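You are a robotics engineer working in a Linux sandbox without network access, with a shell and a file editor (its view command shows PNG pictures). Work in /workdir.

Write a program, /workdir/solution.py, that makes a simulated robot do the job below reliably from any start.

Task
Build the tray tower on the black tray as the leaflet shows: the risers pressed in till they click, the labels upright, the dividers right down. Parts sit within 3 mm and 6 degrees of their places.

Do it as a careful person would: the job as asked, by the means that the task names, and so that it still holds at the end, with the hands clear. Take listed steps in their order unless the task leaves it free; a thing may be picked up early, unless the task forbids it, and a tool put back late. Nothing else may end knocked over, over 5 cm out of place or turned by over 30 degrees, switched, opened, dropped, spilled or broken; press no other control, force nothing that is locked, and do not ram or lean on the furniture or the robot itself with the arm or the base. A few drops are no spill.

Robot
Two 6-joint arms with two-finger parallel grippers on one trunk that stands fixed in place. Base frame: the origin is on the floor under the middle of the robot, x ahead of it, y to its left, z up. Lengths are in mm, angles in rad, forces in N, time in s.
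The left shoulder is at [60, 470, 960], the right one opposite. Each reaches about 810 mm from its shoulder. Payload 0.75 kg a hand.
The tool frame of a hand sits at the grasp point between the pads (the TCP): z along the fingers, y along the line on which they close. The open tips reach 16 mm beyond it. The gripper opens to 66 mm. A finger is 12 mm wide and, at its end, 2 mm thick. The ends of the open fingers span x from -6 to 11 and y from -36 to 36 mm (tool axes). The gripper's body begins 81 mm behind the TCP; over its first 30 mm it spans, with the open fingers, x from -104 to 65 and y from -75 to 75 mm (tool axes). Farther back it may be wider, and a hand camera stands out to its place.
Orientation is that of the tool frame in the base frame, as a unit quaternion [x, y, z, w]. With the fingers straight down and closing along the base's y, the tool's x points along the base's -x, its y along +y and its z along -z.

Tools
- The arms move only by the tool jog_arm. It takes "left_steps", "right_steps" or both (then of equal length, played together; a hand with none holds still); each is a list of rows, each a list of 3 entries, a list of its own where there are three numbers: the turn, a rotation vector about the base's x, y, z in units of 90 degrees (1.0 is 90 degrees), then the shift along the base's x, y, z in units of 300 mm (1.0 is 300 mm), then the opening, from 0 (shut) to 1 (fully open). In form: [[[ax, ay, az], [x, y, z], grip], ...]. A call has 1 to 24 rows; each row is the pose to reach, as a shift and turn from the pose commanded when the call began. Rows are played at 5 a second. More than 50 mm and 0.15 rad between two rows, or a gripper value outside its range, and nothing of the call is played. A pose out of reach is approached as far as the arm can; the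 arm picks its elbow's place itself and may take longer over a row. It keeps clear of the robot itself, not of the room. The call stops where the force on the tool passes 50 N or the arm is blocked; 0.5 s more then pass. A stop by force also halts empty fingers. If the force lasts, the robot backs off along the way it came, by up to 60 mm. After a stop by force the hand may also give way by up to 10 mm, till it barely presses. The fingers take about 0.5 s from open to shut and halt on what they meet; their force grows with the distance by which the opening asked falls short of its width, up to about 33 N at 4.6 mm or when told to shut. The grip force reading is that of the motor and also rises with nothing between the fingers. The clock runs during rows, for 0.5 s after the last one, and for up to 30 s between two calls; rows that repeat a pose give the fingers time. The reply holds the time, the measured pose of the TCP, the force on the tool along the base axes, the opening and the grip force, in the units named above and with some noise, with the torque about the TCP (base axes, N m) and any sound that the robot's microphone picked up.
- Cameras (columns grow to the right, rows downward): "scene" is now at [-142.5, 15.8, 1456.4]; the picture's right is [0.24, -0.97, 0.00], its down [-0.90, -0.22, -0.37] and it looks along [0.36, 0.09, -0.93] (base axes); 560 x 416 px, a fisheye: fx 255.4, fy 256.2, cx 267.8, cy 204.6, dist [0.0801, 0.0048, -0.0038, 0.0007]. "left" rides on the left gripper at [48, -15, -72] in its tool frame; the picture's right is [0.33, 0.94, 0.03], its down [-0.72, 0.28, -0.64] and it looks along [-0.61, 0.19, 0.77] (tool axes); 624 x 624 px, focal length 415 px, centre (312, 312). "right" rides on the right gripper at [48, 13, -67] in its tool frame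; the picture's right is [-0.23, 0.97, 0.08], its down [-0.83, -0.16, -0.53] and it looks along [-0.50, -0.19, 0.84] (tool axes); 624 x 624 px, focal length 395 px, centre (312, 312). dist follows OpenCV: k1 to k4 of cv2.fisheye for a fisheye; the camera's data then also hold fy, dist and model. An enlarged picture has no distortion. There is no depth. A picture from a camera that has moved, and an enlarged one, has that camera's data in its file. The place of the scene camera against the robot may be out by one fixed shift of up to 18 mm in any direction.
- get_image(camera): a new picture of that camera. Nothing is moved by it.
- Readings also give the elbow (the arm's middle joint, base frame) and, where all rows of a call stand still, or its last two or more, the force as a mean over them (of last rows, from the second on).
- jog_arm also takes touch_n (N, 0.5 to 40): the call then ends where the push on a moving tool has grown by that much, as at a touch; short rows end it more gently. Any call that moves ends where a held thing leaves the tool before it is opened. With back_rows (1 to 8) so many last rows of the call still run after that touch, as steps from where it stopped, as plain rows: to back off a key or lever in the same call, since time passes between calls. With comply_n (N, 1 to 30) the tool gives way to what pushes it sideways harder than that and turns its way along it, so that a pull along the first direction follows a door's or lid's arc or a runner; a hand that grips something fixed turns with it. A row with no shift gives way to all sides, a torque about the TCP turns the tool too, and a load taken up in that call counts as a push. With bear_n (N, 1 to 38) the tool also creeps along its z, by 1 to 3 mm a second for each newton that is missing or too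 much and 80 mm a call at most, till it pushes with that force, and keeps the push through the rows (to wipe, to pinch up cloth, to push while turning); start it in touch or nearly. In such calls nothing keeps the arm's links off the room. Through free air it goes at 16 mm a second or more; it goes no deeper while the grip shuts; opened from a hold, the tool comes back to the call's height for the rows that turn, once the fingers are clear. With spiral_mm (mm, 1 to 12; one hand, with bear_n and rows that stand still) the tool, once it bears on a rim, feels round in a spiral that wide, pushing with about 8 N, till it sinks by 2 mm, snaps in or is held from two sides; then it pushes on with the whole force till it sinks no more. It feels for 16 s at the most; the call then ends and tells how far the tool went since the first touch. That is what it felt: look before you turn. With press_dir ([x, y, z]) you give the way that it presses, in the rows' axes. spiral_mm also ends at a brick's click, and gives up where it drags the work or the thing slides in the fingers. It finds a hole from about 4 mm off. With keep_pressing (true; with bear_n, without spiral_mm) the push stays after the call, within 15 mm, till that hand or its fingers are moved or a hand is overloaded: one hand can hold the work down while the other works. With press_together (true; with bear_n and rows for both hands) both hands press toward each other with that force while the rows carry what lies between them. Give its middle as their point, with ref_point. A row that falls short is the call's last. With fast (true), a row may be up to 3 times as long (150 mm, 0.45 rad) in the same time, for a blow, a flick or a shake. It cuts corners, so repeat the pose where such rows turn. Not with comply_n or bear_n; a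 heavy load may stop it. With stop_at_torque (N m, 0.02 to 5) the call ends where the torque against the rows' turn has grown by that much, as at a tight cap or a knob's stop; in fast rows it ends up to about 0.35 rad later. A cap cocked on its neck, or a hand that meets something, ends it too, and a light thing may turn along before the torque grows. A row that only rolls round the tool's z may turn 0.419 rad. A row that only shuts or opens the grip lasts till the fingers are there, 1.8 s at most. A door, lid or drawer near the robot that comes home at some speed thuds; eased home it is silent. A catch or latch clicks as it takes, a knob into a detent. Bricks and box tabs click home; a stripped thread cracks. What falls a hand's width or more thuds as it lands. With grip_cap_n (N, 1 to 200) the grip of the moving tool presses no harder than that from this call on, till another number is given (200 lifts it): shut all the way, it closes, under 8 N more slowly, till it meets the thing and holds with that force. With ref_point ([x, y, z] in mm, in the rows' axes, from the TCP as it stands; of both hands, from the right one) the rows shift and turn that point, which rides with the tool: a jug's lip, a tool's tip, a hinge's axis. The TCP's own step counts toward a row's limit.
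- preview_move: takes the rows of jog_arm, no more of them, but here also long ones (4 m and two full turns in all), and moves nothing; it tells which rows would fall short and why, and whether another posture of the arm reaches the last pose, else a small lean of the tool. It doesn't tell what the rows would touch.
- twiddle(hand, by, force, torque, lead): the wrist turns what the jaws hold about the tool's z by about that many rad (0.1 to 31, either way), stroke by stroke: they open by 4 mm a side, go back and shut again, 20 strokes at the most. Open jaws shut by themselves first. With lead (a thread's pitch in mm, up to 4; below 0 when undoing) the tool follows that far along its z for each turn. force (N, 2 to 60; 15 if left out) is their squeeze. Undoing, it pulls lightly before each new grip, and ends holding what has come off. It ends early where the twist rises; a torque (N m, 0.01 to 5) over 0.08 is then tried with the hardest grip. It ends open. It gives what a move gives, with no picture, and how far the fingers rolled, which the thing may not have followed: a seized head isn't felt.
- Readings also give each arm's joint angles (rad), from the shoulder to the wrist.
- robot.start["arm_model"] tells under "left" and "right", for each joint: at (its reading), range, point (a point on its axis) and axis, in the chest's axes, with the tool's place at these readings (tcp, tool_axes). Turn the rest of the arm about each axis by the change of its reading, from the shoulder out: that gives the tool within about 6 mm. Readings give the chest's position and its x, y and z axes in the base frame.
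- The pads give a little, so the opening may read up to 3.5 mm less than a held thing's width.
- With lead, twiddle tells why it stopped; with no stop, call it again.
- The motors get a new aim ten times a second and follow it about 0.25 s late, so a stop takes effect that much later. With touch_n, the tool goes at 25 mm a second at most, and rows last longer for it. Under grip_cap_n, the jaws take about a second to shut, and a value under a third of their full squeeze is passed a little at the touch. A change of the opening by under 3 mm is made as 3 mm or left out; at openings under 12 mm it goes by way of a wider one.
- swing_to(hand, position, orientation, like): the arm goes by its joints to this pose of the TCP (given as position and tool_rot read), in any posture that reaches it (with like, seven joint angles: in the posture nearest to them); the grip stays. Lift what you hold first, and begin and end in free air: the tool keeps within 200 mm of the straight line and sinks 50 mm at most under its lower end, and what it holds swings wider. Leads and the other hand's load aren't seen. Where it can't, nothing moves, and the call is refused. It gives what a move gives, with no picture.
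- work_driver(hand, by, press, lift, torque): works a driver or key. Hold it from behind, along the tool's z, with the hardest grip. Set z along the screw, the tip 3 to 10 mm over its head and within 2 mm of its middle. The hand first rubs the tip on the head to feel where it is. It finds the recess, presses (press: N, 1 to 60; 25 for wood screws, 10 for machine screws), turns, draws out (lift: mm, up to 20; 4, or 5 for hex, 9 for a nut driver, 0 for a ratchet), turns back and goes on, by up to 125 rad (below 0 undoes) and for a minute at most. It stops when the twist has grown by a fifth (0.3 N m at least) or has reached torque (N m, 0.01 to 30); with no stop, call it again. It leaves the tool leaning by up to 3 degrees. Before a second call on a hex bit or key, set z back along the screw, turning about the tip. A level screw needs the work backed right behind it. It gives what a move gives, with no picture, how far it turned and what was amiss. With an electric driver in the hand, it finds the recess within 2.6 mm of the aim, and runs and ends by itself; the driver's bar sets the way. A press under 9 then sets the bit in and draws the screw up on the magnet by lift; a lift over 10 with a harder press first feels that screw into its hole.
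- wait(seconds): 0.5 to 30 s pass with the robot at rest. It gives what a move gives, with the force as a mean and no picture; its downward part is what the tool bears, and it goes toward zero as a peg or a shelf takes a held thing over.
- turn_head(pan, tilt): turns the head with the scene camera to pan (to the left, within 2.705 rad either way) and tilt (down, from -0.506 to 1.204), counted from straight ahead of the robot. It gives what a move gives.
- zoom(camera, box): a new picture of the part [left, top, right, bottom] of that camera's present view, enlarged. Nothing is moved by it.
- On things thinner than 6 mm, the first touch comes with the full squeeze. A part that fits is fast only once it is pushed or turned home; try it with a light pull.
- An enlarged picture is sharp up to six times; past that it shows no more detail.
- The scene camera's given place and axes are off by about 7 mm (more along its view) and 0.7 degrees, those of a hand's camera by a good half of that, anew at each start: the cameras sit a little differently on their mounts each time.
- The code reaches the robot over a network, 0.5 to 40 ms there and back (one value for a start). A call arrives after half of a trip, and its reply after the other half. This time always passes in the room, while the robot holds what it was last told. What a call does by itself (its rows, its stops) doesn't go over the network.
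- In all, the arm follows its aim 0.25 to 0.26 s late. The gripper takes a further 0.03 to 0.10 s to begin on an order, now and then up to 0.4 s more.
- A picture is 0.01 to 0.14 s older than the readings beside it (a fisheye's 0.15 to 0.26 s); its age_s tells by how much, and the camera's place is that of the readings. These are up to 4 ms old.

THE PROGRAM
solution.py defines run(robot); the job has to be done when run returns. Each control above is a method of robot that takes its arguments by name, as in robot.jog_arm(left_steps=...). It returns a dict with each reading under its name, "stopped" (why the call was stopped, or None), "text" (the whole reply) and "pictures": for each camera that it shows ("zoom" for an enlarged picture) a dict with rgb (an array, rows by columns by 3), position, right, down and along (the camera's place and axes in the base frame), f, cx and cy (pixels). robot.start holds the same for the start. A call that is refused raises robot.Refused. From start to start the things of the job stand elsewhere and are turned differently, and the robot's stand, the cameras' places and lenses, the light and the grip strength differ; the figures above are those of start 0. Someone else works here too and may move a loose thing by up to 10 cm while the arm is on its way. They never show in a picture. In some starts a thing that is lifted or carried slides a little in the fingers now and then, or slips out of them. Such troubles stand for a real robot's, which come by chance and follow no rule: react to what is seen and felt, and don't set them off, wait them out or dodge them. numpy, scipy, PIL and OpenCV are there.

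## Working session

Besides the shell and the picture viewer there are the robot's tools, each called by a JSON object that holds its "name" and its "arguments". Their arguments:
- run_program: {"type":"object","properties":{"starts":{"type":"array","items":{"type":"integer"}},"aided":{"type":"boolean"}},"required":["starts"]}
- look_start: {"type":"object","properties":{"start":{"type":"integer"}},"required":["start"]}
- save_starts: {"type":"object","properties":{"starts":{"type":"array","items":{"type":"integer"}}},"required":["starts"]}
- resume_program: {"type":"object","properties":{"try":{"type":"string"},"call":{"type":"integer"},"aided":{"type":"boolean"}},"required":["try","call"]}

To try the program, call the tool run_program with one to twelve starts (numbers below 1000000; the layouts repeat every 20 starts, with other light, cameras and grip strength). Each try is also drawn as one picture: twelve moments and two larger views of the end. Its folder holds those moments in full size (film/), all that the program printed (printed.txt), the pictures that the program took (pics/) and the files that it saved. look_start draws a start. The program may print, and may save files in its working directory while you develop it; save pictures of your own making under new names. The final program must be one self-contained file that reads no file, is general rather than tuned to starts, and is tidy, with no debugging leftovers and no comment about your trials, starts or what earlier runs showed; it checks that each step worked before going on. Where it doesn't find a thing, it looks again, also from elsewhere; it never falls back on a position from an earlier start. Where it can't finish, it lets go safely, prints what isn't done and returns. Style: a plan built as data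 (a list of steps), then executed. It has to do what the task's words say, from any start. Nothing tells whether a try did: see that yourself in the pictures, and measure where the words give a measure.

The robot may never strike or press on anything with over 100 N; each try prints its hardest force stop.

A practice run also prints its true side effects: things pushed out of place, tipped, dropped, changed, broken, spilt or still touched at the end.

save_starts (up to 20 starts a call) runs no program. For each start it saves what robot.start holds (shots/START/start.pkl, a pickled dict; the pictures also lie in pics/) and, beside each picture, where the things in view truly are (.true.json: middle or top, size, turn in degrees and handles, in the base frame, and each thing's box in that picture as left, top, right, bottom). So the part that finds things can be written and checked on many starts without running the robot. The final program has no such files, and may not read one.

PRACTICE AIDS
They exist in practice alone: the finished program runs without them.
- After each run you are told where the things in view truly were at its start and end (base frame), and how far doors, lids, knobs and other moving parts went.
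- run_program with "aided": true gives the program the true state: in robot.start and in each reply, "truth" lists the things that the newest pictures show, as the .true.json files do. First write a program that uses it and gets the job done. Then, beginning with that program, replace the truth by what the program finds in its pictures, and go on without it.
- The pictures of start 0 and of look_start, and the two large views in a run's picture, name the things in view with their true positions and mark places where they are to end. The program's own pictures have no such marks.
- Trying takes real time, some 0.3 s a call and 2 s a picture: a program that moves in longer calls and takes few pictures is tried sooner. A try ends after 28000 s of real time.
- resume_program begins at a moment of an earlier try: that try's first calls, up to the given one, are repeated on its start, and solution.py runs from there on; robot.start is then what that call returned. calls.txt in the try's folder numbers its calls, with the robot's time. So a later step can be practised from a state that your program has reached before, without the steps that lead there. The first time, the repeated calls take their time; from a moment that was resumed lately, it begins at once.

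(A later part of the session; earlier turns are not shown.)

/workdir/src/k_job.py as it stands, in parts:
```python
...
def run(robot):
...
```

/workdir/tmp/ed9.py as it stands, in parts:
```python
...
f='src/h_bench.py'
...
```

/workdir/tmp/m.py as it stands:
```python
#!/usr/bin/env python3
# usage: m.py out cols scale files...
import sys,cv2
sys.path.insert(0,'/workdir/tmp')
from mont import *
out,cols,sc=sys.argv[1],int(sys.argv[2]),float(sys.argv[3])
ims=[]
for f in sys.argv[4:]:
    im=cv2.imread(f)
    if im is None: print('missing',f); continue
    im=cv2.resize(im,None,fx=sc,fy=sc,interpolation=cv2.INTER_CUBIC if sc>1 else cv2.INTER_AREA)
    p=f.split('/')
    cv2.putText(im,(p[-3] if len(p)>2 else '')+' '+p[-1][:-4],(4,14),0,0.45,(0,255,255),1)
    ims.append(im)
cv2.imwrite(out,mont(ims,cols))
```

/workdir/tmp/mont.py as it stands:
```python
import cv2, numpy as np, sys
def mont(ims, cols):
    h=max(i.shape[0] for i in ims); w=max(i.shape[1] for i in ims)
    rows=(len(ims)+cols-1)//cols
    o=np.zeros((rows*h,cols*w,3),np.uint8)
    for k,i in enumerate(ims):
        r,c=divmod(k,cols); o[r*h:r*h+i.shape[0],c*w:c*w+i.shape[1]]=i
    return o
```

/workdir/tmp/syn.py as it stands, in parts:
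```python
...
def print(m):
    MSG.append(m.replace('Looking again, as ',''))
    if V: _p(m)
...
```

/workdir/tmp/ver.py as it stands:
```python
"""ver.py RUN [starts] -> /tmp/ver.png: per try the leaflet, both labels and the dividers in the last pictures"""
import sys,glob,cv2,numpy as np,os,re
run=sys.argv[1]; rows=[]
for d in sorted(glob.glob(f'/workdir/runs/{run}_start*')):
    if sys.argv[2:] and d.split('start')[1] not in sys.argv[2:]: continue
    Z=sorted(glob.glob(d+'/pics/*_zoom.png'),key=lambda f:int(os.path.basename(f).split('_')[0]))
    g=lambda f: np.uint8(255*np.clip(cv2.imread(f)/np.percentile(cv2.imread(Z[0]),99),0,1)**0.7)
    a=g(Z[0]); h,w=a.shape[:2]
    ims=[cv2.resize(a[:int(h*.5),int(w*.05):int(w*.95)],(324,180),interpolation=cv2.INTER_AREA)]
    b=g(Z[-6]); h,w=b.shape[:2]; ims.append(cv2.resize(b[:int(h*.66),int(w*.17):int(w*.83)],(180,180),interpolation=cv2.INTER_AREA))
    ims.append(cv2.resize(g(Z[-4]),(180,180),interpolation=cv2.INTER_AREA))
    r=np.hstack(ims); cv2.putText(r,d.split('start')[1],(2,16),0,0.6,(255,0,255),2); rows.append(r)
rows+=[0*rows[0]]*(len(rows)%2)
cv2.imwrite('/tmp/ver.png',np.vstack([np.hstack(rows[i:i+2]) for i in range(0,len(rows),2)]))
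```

{"name": "run_program", "arguments": {"starts": [600,601,602,603,604,605,606,607]}}

```text
start 600: the program ran to its end; ended at 1141 s after 1008 calls; force stops 0; side effects: none; picture: runs/036_start600/film.png
truly, at the start (base frame, mm): memo tray middle [629.0, 70.0, 768.0], turned -89.0 degrees; memo tray middle [592.0, 342.0, 768.0], turned -90.0 degrees; pen tray middle [535.0, -149.0, 764.0], turned -90.0 degrees; label plate middle [432.0, 482.0, 768.0], turned 71.0 degrees; label plate middle [467.0, 470.0, 768.0], turned 71.0 degrees; long divider middle [630.0, -301.0, 768.0], turned -1.0 degrees; short divider middle [630.0, -323.0, 768.0], turned -1.0 degrees; short divider middle [629.0, -345.0, 768.0], turned -1.0 degrees; short divider middle [629.0, -368.0, 768.0], turned -1.0 degrees; round stamp middle [424.0, 738.0, 780.0], turned -107.0 degrees; oblong stamp middle [442.0, 847.0, 780.0], turned -72.0 degrees; oblong stamp middle [436.0, 665.0, 780.0], turned -117.0 degrees; round stamp middle [470.0, 934.0, 780.0], turned -117.0 degrees; round stamp middle [525.0, 814.0, 780.0], turned -65.0 degrees; round stamp middle [511.0, 670.0, 780.0], turned -89.0 degrees; oblong stamp middle [534.0, 914.0, 780.0], turned -78.0 degrees
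truly, at the end (base frame, mm): memo tray middle [556.0, 110.0, 768.0], turned -80.0 degrees; memo tray middle [556.0, 110.0, 848.0], turned -80.0 degrees; pen tray middle [560.0, 109.0, 924.0], turned -79.0 degrees; label plate middle [450.0, 90.0, 766.0], turned -79.0 degrees; label plate middle [449.0, 90.0, 846.0], turned -80.0 degrees; long divider middle [560.0, 109.0, 926.0], turned -169.0 degrees; short divider middle [611.0, 119.0, 926.0], turned 100.0 degrees; short divider middle [560.0, 109.0, 926.0], turned 101.0 degrees; short divider middle [509.0, 100.0, 926.0], turned 101.0 degrees; tray riser middle [465.0, 183.0, 804.0], turned 69.0 degrees; tray riser middle [653.0, 38.0, 884.0], turned 151.0 degrees; tray riser middle [621.0, 210.0, 884.0], turned 14.0 degrees; tray riser middle [466.0, 182.0, 884.0], turned 71.0 degrees; tray riser middle [498.0, 10.0, 884.0], turned -101.0 degrees; tray riser middle [497.0, 10.0, 804.0], turned -149.0 degrees; round stamp middle [424.0, 738.0, 780.0], turned -107.0 degrees
The tower is built.

start 601: the program ran to its end; ended at 804 s after 807 calls; force stops 0; side effects: none; picture: runs/036_start601/film.png
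truly, at the start (base frame, mm): memo tray middle [411.0, -52.0, 775.0], turned -104.0 degrees; memo tray middle [485.0, 182.0, 775.0], turned -100.0 degrees; pen tray middle [368.0, -285.0, 771.0], turned -103.0 degrees; label plate middle [423.0, 409.0, 775.0], turned 65.0 degrees; label plate middle [384.0, 427.0, 775.0], turned 65.0 degrees; long divider middle [382.0, -511.0, 775.0], turned -15.0 degrees; short divider middle [389.0, -486.0, 775.0], turned -15.0 degrees; short divider middle [402.0, -437.0, 775.0], turned -15.0 degrees; short divider middle [395.0, -461.0, 775.0], turned -15.0 degrees; tray riser middle [541.0, 358.0, 802.0], turned 8.0 degrees; tray riser middle [583.0, 349.0, 802.0], turned 149.0 degrees; tray riser middle [625.0, 340.0, 802.0], turned 2.0 degrees; tray riser middle [666.0, 331.0, 802.0], turned -6.0 degrees; tray riser middle [533.0, 319.0, 802.0], turned -95.0 degrees; tray riser middle [574.0, 310.0, 802.0], turned -7.0 degrees; tray riser middle [616.0, 300.0, 802.0], turned 41.0 degrees
truly, at the end (base frame, mm): memo tray middle [412.0, -52.0, 775.0], turned -106.0 degrees; memo tray middle [412.0, -53.0, 866.0], turned -106.0 degrees; pen tray middle [415.0, -54.0, 954.0], turned -106.0 degrees; label plate middle [293.0, -18.0, 773.0], turned -106.0 degrees; label plate middle [292.0, -18.0, 864.0], turned -106.0 degrees; long divider middle [415.0, -54.0, 956.0], turned 164.0 degrees; short divider middle [357.0, -38.0, 956.0], turned 74.0 degrees; short divider middle [472.0, -71.0, 956.0], turned -106.0 degrees; short divider middle [415.0, -54.0, 956.0], turned -106.0 degrees; tray riser middle [475.0, -175.0, 909.0], turned -112.0 degrees; tray riser middle [356.0, 68.0, 909.0], turned 105.0 degrees; tray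 riser middle [476.0, -175.0, 817.0], turned 129.0 degrees; tray riser middle [356.0, 69.0, 817.0], turned -49.0 degrees; tray riser middle [301.0, -126.0, 909.0], turned 26.0 degrees; oblong stamp middle [434.0, 730.0, 784.0], turned -108.0 degrees; round stamp middle [454.0, 655.0, 784.0], turned -126.0 degrees
The tower is built.

start 602: the program ran to its end; ended at 723 s after 686 calls; force stops 0; side effects: none; picture: runs/036_start602/film.png
truly, at the start (base frame, mm): memo tray middle [438.0, -58.0, 776.0], turned -125.0 degrees; memo tray middle [445.0, 177.0, 776.0], turned -104.0 degrees; pen tray middle [377.0, -297.0, 773.0], turned -102.0 degrees; label plate middle [478.0, 380.0, 776.0], turned 103.0 degrees; label plate middle [514.0, 388.0, 776.0], turned 103.0 degrees; long divider middle [427.0, -433.0, 776.0], turned -7.0 degrees; short divider middle [424.0, -455.0, 776.0], turned -7.0 degrees; short divider middle [421.0, -477.0, 776.0], turned -7.0 degrees; short divider middle [418.0, -499.0, 776.0], turned -7.0 degrees; tray riser middle [595.0, 393.0, 800.0], turned 75.0 degrees; tray riser middle [702.0, 363.0, 800.0], turned 174.0 degrees; tray riser middle [585.0, 359.0, 800.0], turned 75.0 degrees; tray riser middle [621.0, 349.0, 800.0], turned -17.0 degrees; tray riser middle [643.0, 322.0, 800.0], turned -24.0 degrees; tray riser middle [693.0, 329.0, 800.0], turned -31.0 degrees; round stamp middle [445.0, 731.0, 789.0], turned -126.0 degrees
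truly, at the end (base frame, mm): memo tray middle [438.0, -57.0, 776.0], turned -126.0 degrees; memo tray middle [437.0, -57.0, 856.0], turned -126.0 degrees; pen tray middle [440.0, -59.0, 933.0], turned -126.0 degrees; label plate middle [349.0, 6.0, 774.0], turned 55.0 degrees; label plate middle [349.0, 6.0, 855.0], turned 55.0 degrees; long divider middle [440.0, -59.0, 935.0], turned 144.0 degrees; short divider middle [482.0, -90.0, 935.0], turned 54.0 degrees; short divider middle [440.0, -59.0, 935.0], turned 54.0 degrees; short divider middle [398.0, -29.0, 935.0], turned 54.0 degrees; tray riser middle [453.0, -176.0, 893.0], turned -69.0 degrees; tray riser middle [556.0, -33.0, 893.0], turned -107.0 degrees; tray riser middle [427.0, 59.0, 893.0], turned 140.0 degrees; tray riser middle [454.0, -176.0, 813.0], turned -120.0 degrees; tray riser middle [556.0, -33.0, 813.0], turned -96.0 degrees; oblong stamp middle [422.0, 663.0, 789.0], turned -127.0 degrees; round stamp middle [445.0, 731.0, 789.0], turned -126.0 degrees
The tower is built.

start 603: the program ran to its end; ended at 778 s after 734 calls; force stops 0; side effects: none; picture: runs/036_start603/film.png
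truly, at the start (base frame, mm): memo tray middle [432.0, -38.0, 768.0], turned -102.0 degrees; memo tray middle [342.0, -261.0, 768.0], turned 79.0 degrees; pen tray middle [444.0, 194.0, 764.0], turned 94.0 degrees; label plate middle [410.0, 365.0, 768.0], turned 62.0 degrees; label plate middle [443.0, 347.0, 768.0], turned 62.0 degrees; long divider middle [345.0, -413.0, 768.0], turned -12.0 degrees; short divider middle [340.0, -435.0, 768.0], turned -12.0 degrees; short divider middle [335.0, -457.0, 768.0], turned -12.0 degrees; short divider middle [331.0, -478.0, 768.0], turned -12.0 degrees; tray riser middle [524.0, 429.0, 791.0], turned 27.0 degrees; tray riser middle [554.0, 407.0, 791.0], turned -70.0 degrees; tray riser middle [584.0, 386.0, 791.0], turned 97.0 degrees; tray riser middle [614.0, 365.0, 791.0], turned -32.0 degrees; tray riser middle [504.0, 400.0, 791.0], turned 39.0 degrees; tray riser middle [534.0, 379.0, 791.0], turned 147.0 degrees; tray riser middle [564.0, 357.0, 791.0], turned 55.0 degrees
truly, at the end (base frame, mm): memo tray middle [431.0, -38.0, 768.0], turned -102.0 degrees; memo tray middle [431.0, -38.0, 847.0], turned -102.0 degrees; pen tray middle [434.0, -39.0, 923.0], turned 78.0 degrees; label plate middle [326.0, -15.0, 766.0], turned -102.0 degrees; label plate middle [326.0, -16.0, 845.0], turned -102.0 degrees; long divider middle [434.0, -39.0, 925.0], turned 168.0 degrees; short divider middle [384.0, -27.0, 925.0], turned -102.0 degrees; short divider middle [434.0, -39.0, 925.0], turned -102.0 degrees; short divider middle [485.0, -49.0, 925.0], turned -102.0 degrees; tray riser middle [376.0, 63.0, 884.0], turned -19.0 degrees; tray riser middle [339.0, -108.0, 884.0], turned -84.0 degrees; tray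 riser middle [529.0, 30.0, 884.0], turned 10.0 degrees; tray riser middle [493.0, -140.0, 884.0], turned -112.0 degrees; tray riser middle [376.0, 64.0, 804.0], turned 109.0 degrees; tray riser middle [493.0, -140.0, 804.0], turned -50.0 degrees; tray riser middle [339.0, -107.0, 804.0], turned 155.0 degrees
The tower is built.

start 604: the program ran to its end; ended at 985 s after 839 calls; force stops 0; side effects: none; picture: runs/036_start604/film.png
truly, at the start (base frame, mm): memo tray middle [485.0, -164.0, 772.0], turned -103.0 degrees; memo tray middle [526.0, 77.0, 772.0], turned -104.0 degrees; pen tray middle [436.0, -397.0, 768.0], turned -103.0 degrees; label plate middle [486.0, 263.0, 772.0], turned 72.0 degrees; label plate middle [445.0, 276.0, 772.0], turned 72.0 degrees; long divider middle [396.0, -586.0, 772.0], turned -12.0 degrees; short divider middle [401.0, -561.0, 772.0], turned -12.0 degrees; short divider middle [406.0, -536.0, 772.0], turned -12.0 degrees; short divider middle [390.0, -611.0, 772.0], turned -12.0 degrees; tray riser middle [582.0, 308.0, 800.0], turned 173.0 degrees; tray riser middle [620.0, 288.0, 800.0], turned -160.0 degrees; tray riser middle [563.0, 272.0, 800.0], turned 62.0 degrees; tray riser middle [600.0, 252.0, 800.0], turned 124.0 degrees; tray riser middle [638.0, 232.0, 800.0], turned -83.0 degrees; tray riser middle [676.0, 212.0, 800.0], turned 85.0 degrees; oblong stamp middle [513.0, 575.0, 782.0], turned -113.0 degrees
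truly, at the end (base frame, mm): memo tray middle [484.0, -162.0, 772.0], turned -103.0 degrees; memo tray middle [484.0, -162.0, 864.0], turned -104.0 degrees; pen tray middle [487.0, -163.0, 953.0], turned -104.0 degrees; label plate middle [363.0, -133.0, 770.0], turned -103.0 degrees; label plate middle [363.0, -133.0, 862.0], turned -103.0 degrees; long divider middle [487.0, -163.0, 955.0], turned 166.0 degrees; short divider middle [429.0, -149.0, 955.0], turned 76.0 degrees; short divider middle [487.0, -163.0, 955.0], turned -104.0 degrees; short divider middle [545.0, -177.0, 955.0], turned -103.0 degrees; tray riser middle [600.0, -85.0, 815.0], turned 69.0 degrees; tray riser middle [423.0, -43.0, 907.0], turned 2.0 degrees; tray riser middle [552.0, -282.0, 908.0], turned 3.0 degrees; tray riser middle [600.0, -86.0, 907.0], turned -157.0 degrees; tray riser middle [375.0, -240.0, 907.0], turned 12.0 degrees; divider holder middle [398.0, -574.0, 759.0], turned -102.0 degrees
The tower is built.

start 605: the program ran to its end; ended at 1068 s after 986 calls; force stops 0; side effects: none; picture: runs/036_start605/film.png
truly, at the start (base frame, mm): memo tray middle [458.0, 83.0, 772.0], turned -86.0 degrees; memo tray middle [482.0, -194.0, 772.0], turned -73.0 degrees; pen tray middle [427.0, 310.0, 769.0], turned -86.0 degrees; label plate middle [320.0, 500.0, 772.0], turned 117.0 degrees; label plate middle [286.0, 484.0, 772.0], turned 117.0 degrees; long divider middle [617.0, -283.0, 767.0], turned 11.0 degrees; short divider middle [614.0, -319.0, 772.0], turned 11.0 degrees; short divider middle [618.0, -341.0, 772.0], turned 11.0 degrees; short divider middle [622.0, -363.0, 772.0], turned 11.0 degrees; tray riser middle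 [407.0, 476.0, 796.0], turned 124.0 degrees; tray riser middle [441.0, 491.0, 796.0], turned 113.0 degrees; tray riser middle [421.0, 444.0, 796.0], turned 114.0 degrees; round stamp middle [144.0, 870.0, 785.0], turned -91.0 degrees; oblong stamp middle [175.0, 753.0, 785.0], turned -16.0 degrees; round stamp middle [280.0, 782.0, 785.0], turned -62.0 degrees; oblong stamp middle [246.0, 736.0, 785.0], turned -71.0 degrees
truly, at the end (base frame, mm): memo tray middle [457.0, 83.0, 772.0], turned -88.0 degrees; memo tray middle [457.0, 82.0, 852.0], turned -87.0 degrees; pen tray middle [460.0, 82.0, 928.0], turned -87.0 degrees; label plate middle [349.0, 78.0, 771.0], turned 93.0 degrees; label plate middle [349.0, 77.0, 850.0], turned 93.0 degrees; long divider middle [460.0, 82.0, 930.0], turned -178.0 degrees; short divider middle [409.0, 79.0, 930.0], turned 93.0 degrees; short divider middle [460.0, 81.0, 930.0], turned 93.0 degrees; short divider middle [512.0, 84.0, 930.0], turned 93.0 degrees; tray riser middle [377.0, 166.0, 889.0], turned 69.0 degrees; tray riser middle [535.0, 173.0, 889.0], turned 10.0 degrees; tray riser middle [385.0, -8.0, 809.0], turned 41.0 degrees; tray riser middle [378.0, 167.0, 809.0], turned 71.0 degrees; tray riser middle [385.0, -9.0, 889.0], turned 90.0 degrees; tray riser middle [543.0, -2.0, 889.0], turned -50.0 degrees; tray riser middle [542.0, -1.0, 809.0], turned -33.0 degrees
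The tower is built.

start 606: the program ran to its end; ended at 1038 s after 951 calls; force stops 0; side effects: none; picture: runs/036_start606/film.png
truly, at the start (base frame, mm): memo tray middle [416.0, -123.0, 767.0], turned -94.0 degrees; memo tray middle [414.0, -366.0, 767.0], turned 78.0 degrees; pen tray middle [507.0, 104.0, 763.0], turned 73.0 degrees; label plate middle [418.0, 312.0, 767.0], turned 58.0 degrees; label plate middle [384.0, 334.0, 767.0], turned 58.0 degrees; long divider middle [431.0, -523.0, 767.0], turned -15.0 degrees; short divider middle [425.0, -546.0, 767.0], turned -15.0 degrees; short divider middle [419.0, -570.0, 767.0], turned -15.0 degrees; short divider middle [413.0, -593.0, 767.0], turned -15.0 degrees; tray riser middle [629.0, 316.0, 793.0], turned 81.0 degrees; tray riser middle [669.0, 309.0, 793.0], turned 70.0 degrees; tray riser middle [709.0, 303.0, 793.0], turned -166.0 degrees; tray riser middle [748.0, 297.0, 793.0], turned -104.0 degrees; tray riser middle [623.0, 278.0, 793.0], turned -165.0 degrees; tray riser middle [663.0, 271.0, 793.0], turned 81.0 degrees; tray riser middle [703.0, 265.0, 793.0], turned 108.0 degrees
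truly, at the end (base frame, mm): memo tray middle [417.0, -122.0, 767.0], turned -94.0 degrees; memo tray middle [418.0, -122.0, 854.0], turned -94.0 degrees; pen tray middle [422.0, -121.0, 937.0], turned 86.0 degrees; label plate middle [300.0, -114.0, 765.0], turned -94.0 degrees; label plate middle [300.0, -113.0, 852.0], turned 85.0 degrees; long divider middle [422.0, -121.0, 939.0], turned -4.0 degrees; short divider middle [365.0, -116.0, 939.0], turned 86.0 degrees; short divider middle [422.0, -121.0, 939.0], turned 86.0 degrees; short divider middle [478.0, -126.0, 939.0], turned -94.0 degrees; tray riser middle [328.0, -211.0, 807.0], turned 69.0 degrees; tray riser middle [514.0, -33.0, 807.0], turned 130.0 degrees; tray riser middle [328.0, -210.0, 894.0], turned -123.0 degrees; tray riser middle [342.0, -20.0, 807.0], turned 148.0 degrees; tray riser middle [500.0, -224.0, 894.0], turned 32.0 degrees; tray riser middle [514.0, -33.0, 894.0], turned 58.0 degrees; tray riser middle [343.0, -20.0, 894.0], turned 18.0 degrees
The tower is built.

start 607: the program ran to its end; ended at 1275 s after 1009 calls; force stops 0; side effects: none; picture: runs/036_start607/film.png
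truly, at the start (base frame, mm): memo tray middle [533.0, -168.0, 772.0], turned -102.0 degrees; memo tray middle [468.0, -386.0, 772.0], turned 82.0 degrees; pen tray middle [545.0, 107.0, 768.0], turned 71.0 degrees; label plate middle [482.0, 307.0, 772.0], turned 100.0 degrees; label plate middle [521.0, 314.0, 772.0], turned 100.0 degrees; long divider middle [547.0, -542.0, 772.0], turned -15.0 degrees; short divider middle [540.0, -565.0, 772.0], turned -15.0 degrees; short divider middle [534.0, -588.0, 772.0], turned -15.0 degrees; short divider middle [527.0, -611.0, 772.0], turned -15.0 degrees; tray riser middle [597.0, 291.0, 797.0], turned -13.0 degrees; tray riser middle [636.0, 297.0, 797.0], turned -49.0 degrees; tray riser middle [715.0, 310.0, 797.0], turned -128.0 degrees; tray riser middle [603.0, 254.0, 797.0], turned 14.0 degrees; tray riser middle [642.0, 260.0, 797.0], turned -103.0 degrees; oblong stamp middle [493.0, 595.0, 783.0], turned -50.0 degrees; round stamp middle [560.0, 700.0, 783.0], turned -39.0 degrees
truly, at the end (base frame, mm): memo tray middle [542.0, -157.0, 772.0], turned -104.0 degrees; memo tray middle [541.0, -157.0, 857.0], turned -104.0 degrees; pen tray middle [544.0, -158.0, 938.0], turned 76.0 degrees; label plate middle [429.0, -129.0, 770.0], turned -104.0 degrees; label plate middle [429.0, -129.0, 855.0], turned -104.0 degrees; long divider middle [544.0, -158.0, 940.0], turned 166.0 degrees; short divider middle [598.0, -172.0, 940.0], turned 76.0 degrees; short divider middle [490.0, -144.0, 940.0], turned 76.0 degrees; short divider middle [544.0, -158.0, 940.0], turned -104.0 degrees; tray riser middle [603.0, -270.0, 896.0], turned -139.0 degrees; tray riser middle [439.0, -228.0, 896.0], turned -173.0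 degrees; tray riser middle [649.0, -88.0, 896.0], turned 152.0 degrees; tray riser middle [486.0, -46.0, 896.0], turned -6.0 degrees; oblong stamp middle [493.0, 595.0, 783.0], turned -50.0 degrees
The tower is built.
```

```bash
cd /workdir; OMP_NUM_THREADS=1 python tmp/ver.py 036
```

```text
(no output)
```

View /tmp/ver.png

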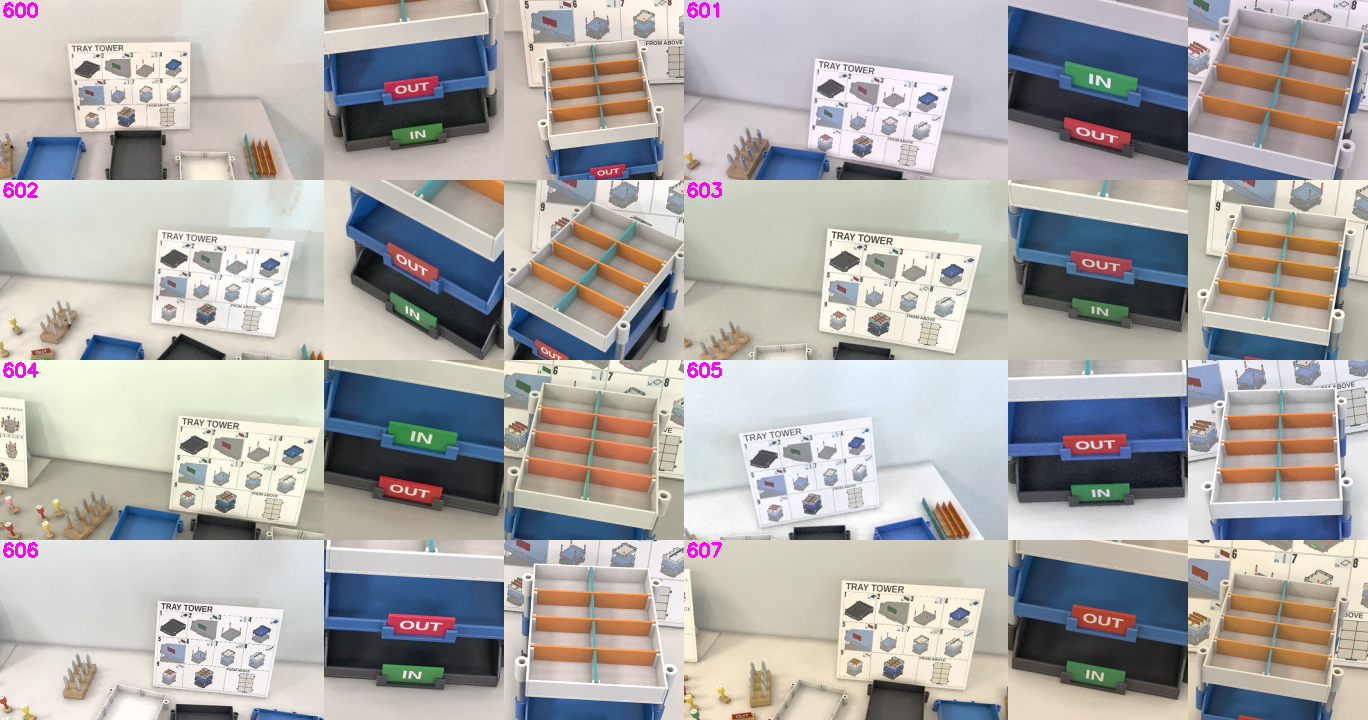

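{"name": "run_program", "arguments": {"starts": [608,609,610,611,612,613,614,615]}}

```text
start 608: the program ran to its end; ended at 991 s after 874 calls; force stops 0; side effects: none; picture: runs/037_start608/film.png
truly, at the start (base frame, mm): memo tray middle [489.0, -61.0, 762.0], turned -85.0 degrees; memo tray middle [411.0, 177.0, 762.0], turned -80.0 degrees; pen tray middle [489.0, -284.0, 759.0], turned -88.0 degrees; label plate middle [354.0, 357.0, 762.0], turned 98.0 degrees; label plate middle [390.0, 363.0, 762.0], turned 98.0 degrees; long divider middle [471.0, -502.0, 762.0], turned 0.0 degrees; short divider middle [471.0, -480.0, 762.0], turned 0.0 degrees; short divider middle [471.0, -458.0, 762.0], turned 0.0 degrees; short divider middle [471.0, -524.0, 762.0], turned 0.0 degrees; tray riser middle [606.0, 425.0, 786.0], turned -129.0 degrees; tray riser middle [641.0, 412.0, 786.0], turned -22.0 degrees; tray riser middle [676.0, 398.0, 786.0], turned -98.0 degrees; tray riser middle [711.0, 385.0, 786.0], turned 69.0 degrees; tray riser middle [594.0, 391.0, 786.0], turned 69.0 degrees; tray riser middle [629.0, 378.0, 786.0], turned 69.0 degrees; tray riser middle [663.0, 365.0, 786.0], turned 100.0 degrees
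truly, at the end (base frame, mm): memo tray middle [488.0, -57.0, 762.0], turned -86.0 degrees; memo tray middle [488.0, -57.0, 842.0], turned -86.0 degrees; pen tray middle [490.0, -58.0, 918.0], turned -86.0 degrees; label plate middle [380.0, -64.0, 761.0], turned -86.0 degrees; label plate middle [379.0, -64.0, 840.0], turned -86.0 degrees; long divider middle [490.0, -58.0, 920.0], turned -176.0 degrees; short divider middle [542.0, -55.0, 920.0], turned -86.0 degrees; short divider middle [490.0, -57.0, 920.0], turned -86.0 degrees; short divider middle [438.0, -61.0, 920.0], turned -86.0 degrees; tray riser middle [575.0, -140.0, 879.0], turned -109.0 degrees; tray riser middle [406.0, 25.0, 879.0], turned -140.0 degrees; tray riser middle [564.0, 35.0, 879.0], turned 41.0 degrees; tray riser middle [407.0, 26.0, 799.0], turned 28.0 degrees; tray riser middle [417.0, -150.0, 879.0], turned -15.0 degrees; tray riser middle [564.0, 36.0, 799.0], turned 117.0 degrees; oblong stamp middle [321.0, 680.0, 775.0], turned -72.0 degrees
Looking again, as the riser is not where it was thought to be.
The tower is built.

start 609: the program ran to its end; ended at 931 s after 842 calls; force stops 0; side effects: none; picture: runs/037_start609/film.png
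truly, at the start (base frame, mm): memo tray middle [437.0, -53.0, 768.0], turned -89.0 degrees; memo tray middle [432.0, 180.0, 768.0], turned 91.0 degrees; pen tray middle [498.0, -287.0, 764.0], turned -84.0 degrees; label plate middle [340.0, 352.0, 768.0], turned 73.0 degrees; label plate middle [379.0, 340.0, 768.0], turned 73.0 degrees; long divider middle [564.0, -448.0, 768.0], turned 5.0 degrees; short divider middle [566.0, -472.0, 768.0], turned 5.0 degrees; short divider middle [568.0, -496.0, 768.0], turned 5.0 degrees; short divider middle [571.0, -521.0, 768.0], turned 5.0 degrees; tray riser middle [444.0, 420.0, 794.0], turned 51.0 degrees; tray riser middle [485.0, 423.0, 794.0], turned 94.0 degrees; tray riser middle [525.0, 426.0, 794.0], turned -59.0 degrees; tray riser middle [566.0, 429.0, 794.0], turned -8.0 degrees; tray riser middle [447.0, 381.0, 794.0], turned -162.0 degrees; tray riser middle [487.0, 384.0, 794.0], turned -127.0 degrees; tray riser middle [528.0, 387.0, 794.0], turned -2.0 degrees
truly, at the end (base frame, mm): memo tray middle [436.0, -50.0, 768.0], turned -91.0 degrees; memo tray middle [436.0, -50.0, 856.0], turned -91.0 degrees; pen tray middle [439.0, -51.0, 939.0], turned -91.0 degrees; label plate middle [317.0, -49.0, 766.0], turned 89.0 degrees; label plate middle [317.0, -48.0, 854.0], turned -91.0 degrees; long divider middle [439.0, -51.0, 941.0], turned 179.0 degrees; short divider middle [382.0, -50.0, 941.0], turned 89.0 degrees; short divider middle [439.0, -50.0, 941.0], turned 89.0 degrees; short divider middle [496.0, -51.0, 941.0], turned 89.0 degrees; tray riser middle [354.0, 47.0, 896.0], turned 6.0 degrees; tray riser middle [354.0, 48.0, 808.0], turned -120.0 degrees; tray riser middle [528.0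, 45.0, 808.0], turned -24.0 degrees; tray riser middle [525.0, -148.0, 896.0], turned 46.0 degrees; tray riser middle [527.0, 45.0, 896.0], turned -112.0 degrees; round stamp middle [276.0, 778.0, 779.0], turned -49.0 degrees; oblong stamp middle [292.0, 688.0, 779.0], turned -17.0 degrees
Looking again, as the blue tray is not where it was thought to be.
The tower is built.

start 610: the program ran to its end; ended at 931 s after 855 calls; force stops 0; side effects: none; picture: runs/037_start610/film.png
truly, at the start (base frame, mm): memo tray middle [457.0, 81.0, 768.0], turned -77.0 degrees; memo tray middle [461.0, -159.0, 768.0], turned 94.0 degrees; pen tray middle [421.0, 310.0, 764.0], turned 98.0 degrees; label plate middle [313.0, 499.0, 768.0], turned 79.0 degrees; label plate middle [353.0, 492.0, 768.0], turned 79.0 degrees; long divider middle [575.0, -283.0, 768.0], turned 14.0 degrees; short divider middle [581.0, -307.0, 768.0], turned 14.0 degrees; short divider middle [587.0, -330.0, 768.0], turned 14.0 degrees; short divider middle [593.0, -353.0, 768.0], turned 14.0 degrees; tray riser middle [422.0, 544.0, 794.0], turned 76.0 degrees; tray riser middle [460.0, 532.0, 794.0], turned -137.0 degrees; tray riser middle [499.0, 519.0, 794.0], turned 59.0 degrees; tray riser middle [537.0, 507.0, 794.0], turned 72.0 degrees; tray riser middle [410.0, 508.0, 794.0], turned 98.0 degrees; tray riser middle [448.0, 495.0, 794.0], turned 173.0 degrees; tray riser middle [487.0, 483.0, 794.0], turned 44.0 degrees
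truly, at the end (base frame, mm): memo tray middle [459.0, 78.0, 768.0], turned -77.0 degrees; memo tray middle [460.0, 77.0, 855.0], turned -77.0 degrees; pen tray middle [463.0, 78.0, 937.0], turned 103.0 degrees; label plate middle [345.0, 51.0, 766.0], turned -77.0 degrees; label plate middle [346.0, 51.0, 853.0], turned -76.0 degrees; long divider middle [463.0, 78.0, 939.0], turned 13.0 degrees; short divider middle [408.0, 65.0, 939.0], turned 103.0 degrees; short divider middle [463.0, 78.0, 939.0], turned 104.0 degrees; short divider middle [517.0, 91.0, 939.0], turned 103.0 degrees; tray riser middle [401.0, -34.0, 895.0], turned 60.0 degrees; tray riser middle [524.0, 190.0, 895.0], turned -169.0 degrees; tray riser middle [568.0, 5.0, 895.0], turned 131.0 degrees; tray riser middle [358.0, 151.0, 895.0], turned 51.0 degrees; tray riser middle [524.0, 190.0, 808.0], turned 12.0 degrees; oblong stamp middle [213.0, 672.0, 779.0], turned -71.0 degrees; round stamp middle [284.0, 700.0, 779.0], turned -68.0 degrees
The tower is built.

start 611: the program ran to its end; ended at 869 s after 814 calls; force stops 0; side effects: none; picture: runs/037_start611/film.png
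truly, at the start (base frame, mm): memo tray middle [457.0, -61.0, 766.0], turned -97.0 degrees; memo tray middle [462.0, 178.0, 766.0], turned -88.0 degrees; pen tray middle [410.0, -286.0, 762.0], turned -89.0 degrees; label plate middle [316.0, 348.0, 766.0], turned -109.0 degrees; label plate middle [352.0, 336.0, 766.0], turned -109.0 degrees; long divider middle [566.0, -421.0, 760.0], turned 10.0 degrees; short divider middle [578.0, -460.0, 766.0], turned 4.0 degrees; short divider middle [580.0, -482.0, 766.0], turned 4.0 degrees; short divider middle [581.0, -505.0, 766.0], turned 4.0 degrees; tray riser middle [476.0, 349.0, 790.0], turned 124.0 degrees; tray riser middle [508.0, 370.0, 790.0], turned -148.0 degrees; tray riser middle [539.0, 391.0, 790.0], turned -63.0 degrees; tray riser middle [571.0, 413.0, 790.0], turned -59.0 degrees; tray riser middle [497.0, 319.0, 790.0], turned 124.0 degrees; tray riser middle [528.0, 340.0, 790.0], turned 124.0 degrees; tray riser middle [559.0, 361.0, 790.0], turned 124.0 degrees
truly, at the end (base frame, mm): memo tray middle [455.0, -57.0, 766.0], turned -99.0 degrees; memo tray middle [455.0, -57.0, 847.0], turned -99.0 degrees; pen tray middle [458.0, -58.0, 925.0], turned -99.0 degrees; label plate middle [345.0, -41.0, 764.0], turned 82.0 degrees; label plate middle [345.0, -41.0, 846.0], turned 81.0 degrees; long divider middle [458.0, -58.0, 927.0], turned 171.0 degrees; short divider middle [458.0, -58.0, 927.0], turned 81.0 degrees; short divider middle [406.0, -50.0, 927.0], turned 81.0 degrees; short divider middle [511.0, -66.0, 927.0], turned 81.0 degrees; tray riser middle [392.0, 43.0, 803.0], turned 103.0 degrees; tray riser middle [392.0, 43.0, 885.0], turned -116.0 degrees; tray riser middle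 [552.0, 19.0, 803.0], turned -141.0 degrees; tray riser middle [525.0, -159.0, 885.0], turned 12.0 degrees; tray riser middle [552.0, 19.0, 885.0], turned 11.0 degrees; oblong stamp middle [321.0, 677.0, 778.0], turned -77.0 degrees; round stamp middle [330.0, 782.0, 778.0], turned -111.0 degrees
Looking again, as the blue tray is not where it was thought to be.
The tower is built.

start 612: the program ran to its end; ended at 991 s after 889 calls; force stops 0; side effects: none; picture: runs/037_start612/film.png
truly, at the start (base frame, mm): memo tray middle [492.0, -5.0, 761.0], turned -91.0 degrees; memo tray middle [470.0, 246.0, 761.0], turned -78.0 degrees; pen tray middle [471.0, -260.0, 757.0], turned -99.0 degrees; label plate middle [396.0, 437.0, 761.0], turned -100.0 degrees; label plate middle [437.0, 430.0, 761.0], turned 80.0 degrees; long divider middle [517.0, -450.0, 761.0], turned 176.0 degrees; short divider middle [519.0, -425.0, 761.0], turned 176.0 degrees; short divider middle [516.0, -474.0, 761.0], turned -4.0 degrees; short divider middle [514.0, -499.0, 761.0], turned -4.0 degrees; tray riser middle [577.0, 439.0, 788.0], turned 37.0 degrees; tray riser middle [618.0, 440.0, 788.0], turned 61.0 degrees; tray riser middle [659.0, 440.0, 788.0], turned -140.0 degrees; tray riser middle [699.0, 462.0, 787.0], turned 130.0 degrees; tray riser middle [577.0, 400.0, 788.0], turned 107.0 degrees; tray riser middle [618.0, 401.0, 788.0], turned 91.0 degrees; tray riser middle [659.0, 401.0, 788.0], turned 91.0 degrees
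truly, at the end (base frame, mm): memo tray middle [496.0, -7.0, 761.0], turned -91.0 degrees; memo tray middle [495.0, -7.0, 850.0], turned -91.0 degrees; pen tray middle [499.0, -7.0, 934.0], turned -91.0 degrees; label plate middle [375.0, -5.0, 759.0], turned 89.0 degrees; label plate middle [376.0, -6.0, 848.0], turned -91.0 degrees; long divider middle [499.0, -7.0, 936.0], turned 179.0 degrees; short divider middle [499.0, -7.0, 936.0], turned -91.0 degrees; short divider middle [557.0, -8.0, 936.0], turned 89.0 degrees; short divider middle [441.0, -6.0, 936.0], turned -91.0 degrees; tray riser middle [412.0, 91.0, 891.0], turned 16.0 degrees; tray riser middle [585.0, -105.0, 891.0], turned -28.0 degrees; tray riser middle [587.0, 89.0, 891.0], turned 16.0 degrees; tray riser middle [410.0, -103.0, 891.0], turned 0.0 degrees; oblong stamp middle [392.0, 737.0, 772.0], turned -61.0 degrees; round stamp middle [384.0, 839.0, 772.0], turned -30.0 degrees; round stamp middle [428.0, 647.0, 772.0], turned -83.0 degrees
The tower is built.

start 613: the program ran to its end; ended at 933 s after 858 calls; force stops 0; side effects: none; picture: runs/037_start613/film.png
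truly, at the start (base frame, mm): memo tray middle [449.0, -43.0, 774.0], turned -94.0 degrees; memo tray middle [461.0, 207.0, 774.0], turned -105.0 degrees; pen tray middle [387.0, -298.0, 770.0], turned -94.0 degrees; label plate middle [478.0, 398.0, 774.0], turned 67.0 degrees; label plate middle [516.0, 382.0, 774.0], turned 67.0 degrees; long divider middle [353.0, -434.0, 774.0], turned 3.0 degrees; short divider middle [354.0, -459.0, 774.0], turned 3.0 degrees; short divider middle [355.0, -484.0, 774.0], turned 3.0 degrees; short divider middle [356.0, -508.0, 774.0], turned 3.0 degrees; tray riser middle [595.0, 385.0, 800.0], turned 89.0 degrees; tray riser middle [636.0, 384.0, 800.0], turned 89.0 degrees; tray riser middle [677.0, 384.0, 800.0], turned 162.0 degrees; tray riser middle [719.0, 384.0, 800.0], turned 89.0 degrees; tray riser middle [594.0, 345.0, 800.0], turned -11.0 degrees; tray riser middle [636.0, 345.0, 800.0], turned 89.0 degrees; tray riser middle [677.0, 345.0, 800.0], turned -11.0 degrees
truly, at the end (base frame, mm): memo tray middle [448.0, -42.0, 774.0], turned -94.0 degrees; memo tray middle [447.0, -42.0, 863.0], turned -94.0 degrees; pen tray middle [450.0, -43.0, 948.0], turned -94.0 degrees; label plate middle [327.0, -32.0, 772.0], turned -94.0 degrees; label plate middle [327.0, -33.0, 861.0], turned -94.0 degrees; long divider middle [450.0, -43.0, 950.0], turned 176.0 degrees; short divider middle [393.0, -38.0, 950.0], turned -94.0 degrees; short divider middle [451.0, -42.0, 950.0], turned -95.0 degrees; short divider middle [508.0, -47.0, 950.0], turned -94.0 degrees; tray riser middle [371.0, 62.0, 815.0], turned 40.0 degrees; tray riser middle [356.0, -133.0, 904.0], turned 86.0 degrees; tray riser middle [370.0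, 62.0, 904.0], turned 113.0 degrees; tray riser middle [356.0, -133.0, 815.0], turned -5.0 degrees; tray riser middle [531.0, -147.0, 904.0], turned -34.0 degrees; tray riser middle [546.0, 49.0, 815.0], turned -60.0 degrees; tray riser middle [546.0, 48.0, 904.0], turned 49.0 degrees
The tower is built.

start 614: the program ran to its end; ended at 747 s after 735 calls; force stops 0; side effects: none; picture: runs/037_start614/film.png
truly, at the start (base frame, mm): memo tray middle [447.0, 15.0, 775.0], turned -81.0 degrees; memo tray middle [507.0, 258.0, 775.0], turned -82.0 degrees; pen tray middle [484.0, -232.0, 771.0], turned -84.0 degrees; label plate middle [361.0, 456.0, 775.0], turned 118.0 degrees; label plate middle [397.0, 475.0, 775.0], turned 118.0 degrees; long divider middle [656.0, -377.0, 775.0], turned -174.0 degrees; short divider middle [660.0, -425.0, 775.0], turned 6.0 degrees; short divider middle [658.0, -401.0, 775.0], turned 6.0 degrees; short divider middle [653.0, -353.0, 775.0], turned -174.0 degrees; tray riser middle [478.0, 459.0, 800.0], turned 97.0 degrees; tray riser middle [518.0, 464.0, 800.0], turned 32.0 degrees; tray riser middle [558.0, 469.0, 800.0], turned -82.0 degrees; tray riser middle [598.0, 473.0, 800.0], turned -93.0 degrees; tray riser middle [483.0, 421.0, 800.0], turned 97.0 degrees; tray riser middle [523.0, 426.0, 800.0], turned 157.0 degrees; tray riser middle [563.0, 431.0, 800.0], turned -146.0 degrees
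truly, at the end (base frame, mm): memo tray middle [443.0, 23.0, 775.0], turned -83.0 degrees; memo tray middle [443.0, 23.0, 861.0], turned -83.0 degrees; pen tray middle [447.0, 23.0, 944.0], turned -83.0 degrees; label plate middle [327.0, 9.0, 773.0], turned 97.0 degrees; label plate middle [327.0, 8.0, 859.0], turned 97.0 degrees; long divider middle [447.0, 23.0, 946.0], turned -173.0 degrees; short divider middle [503.0, 30.0, 946.0], turned 97.0 degrees; short divider middle [391.0, 16.0, 946.0], turned 97.0 degrees; short divider middle [447.0, 23.0, 946.0], turned -83.0 degrees; tray riser middle [519.0, 128.0, 901.0], turned -5.0 degrees; tray riser middle [543.0, -61.0, 901.0], turned 1.0 degrees; round stamp middle [237.0, 665.0, 786.0], turned -37.0 degrees; oblong stamp middle [218.0, 763.0, 786.0], turned -70.0 degrees; oblong stamp middle [300.0, 660.0, 786.0], turned -61.0 degrees; round stamp middle [325.0, 747.0, 786.0], turned -40.0 degrees; round stamp middle [286.0, 847.0, 786.0], turned -108.0 degrees
The tower is built.

start 615: the program ran to its end; ended at 794 s after 741 calls; force stops 0; side effects: none; picture: runs/037_start615/film.png
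truly, at the start (base frame, mm): memo tray middle [377.0, -5.0, 763.0], turned -104.0 degrees; memo tray middle [442.0, 236.0, 763.0], turned -98.0 degrees; pen tray middle [349.0, -232.0, 759.0], turned -95.0 degrees; label plate middle [462.0, 452.0, 763.0], turned 130.0 degrees; label plate middle [490.0, 476.0, 763.0], turned 130.0 degrees; long divider middle [399.0, -364.0, 757.0], turned 164.0 degrees; short divider middle [391.0, -405.0, 763.0], turned 165.0 degrees; short divider middle [385.0, -426.0, 763.0], turned 165.0 degrees; short divider middle [379.0, -448.0, 763.0], turned 165.0 degrees; tray riser middle [555.0, 391.0, 786.0], turned -14.0 degrees; tray riser middle [592.0, 392.0, 786.0], turned -97.0 degrees; tray riser middle [629.0, 393.0, 786.0], turned 30.0 degrees; tray riser middle [666.0, 394.0, 786.0], turned 91.0 degrees; tray riser middle [555.0, 356.0, 786.0], turned 91.0 degrees; tray riser middle [592.0, 357.0, 786.0], turned 91.0 degrees; tray riser middle [630.0, 358.0, 786.0], turned 91.0 degrees
truly, at the end (base frame, mm): memo tray middle [375.0, -5.0, 763.0], turned -104.0 degrees; memo tray middle [375.0, -5.0, 842.0], turned -104.0 degrees; pen tray middle [378.0, -6.0, 918.0], turned -104.0 degrees; label plate middle [270.0, 21.0, 761.0], turned 76.0 degrees; label plate middle [270.0, 20.0, 840.0], turned 76.0 degrees; long divider middle [378.0, -6.0, 920.0], turned -14.0 degrees; short divider middle [328.0, 7.0, 920.0], turned 76.0 degrees; short divider middle [378.0, -5.0, 920.0], turned 76.0 degrees; short divider middle [429.0, -18.0, 920.0], turned 76.0 degrees; tray riser middle [323.0, 98.0, 879.0], turned -140.0 degrees; tray riser middle [435.0, -109.0, 799.0], turned 20.0 degrees; tray riser middle [434.0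, -109.0, 879.0], turned -25.0 degrees; oblong stamp middle [400.0, 737.0, 775.0], turned -58.0 degrees; round stamp middle [431.0, 674.0, 775.0], turned -70.0 degrees; oblong stamp middle [430.0, 561.0, 775.0], turned -58.0 degrees; round stamp middle [485.0, 734.0, 775.0], turned -74.0 degrees
The tower is built.
```

```bash
cd /workdir; OMP_NUM_THREADS=1 python tmp/ver.py 037
```

```text
(no output)
```

View /tmp/ver.png

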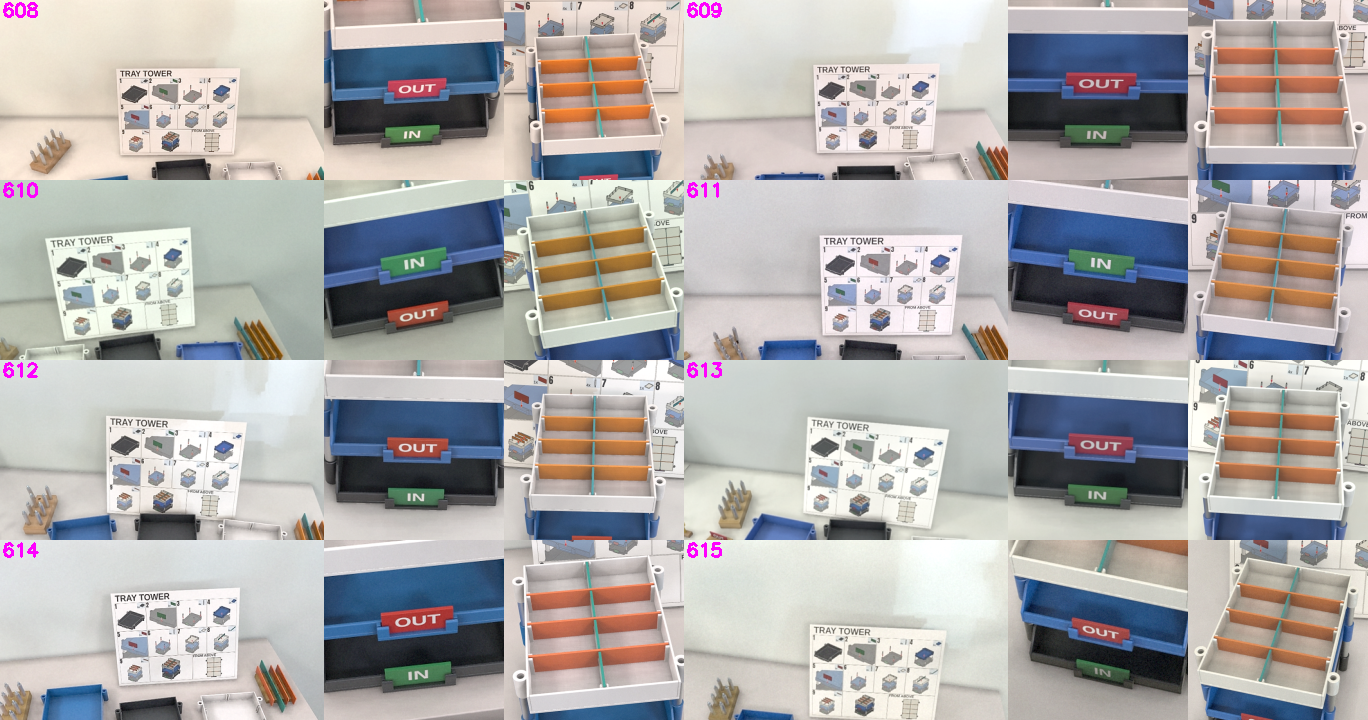

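```bash
cd /workdir; cat > tmp/inc.py <<'E'
"""pictures round mid-run re-surveys: inc.py RUN_startS ..."""
import sys,glob,re,subprocess
F=[]
for r in sys.argv[1:]:
    P=sorted(glob.glob(f'/workdir/runs/{r}/pics/*.png'),key=lambda f:int(f.split('/')[-1].split('_')[0]))
    seq=''.join('z' if 'zoom' in f else 'h' for f in P)
    M=list(re.finditer('z{5,}',seq))[1:-1]; print(r,[P[m.start()].split('/')[-1] for m in M])
    for m in M[:1]: F+=[P[m.start()-3],P[m.start()-1],P[m.start()],P[m.end()],P[m.end()+1]]
subprocess.run(['python','/workdir/tmp/m.py','/tmp/a.png','5','0.45',*F])
E
python tmp/inc.py 037_start608 037_start609 037_start611
```

```text
037_start608 ['269_zoom.png']
037_start609 ['358_zoom.png']
037_start611 ['347_zoom.png']
```

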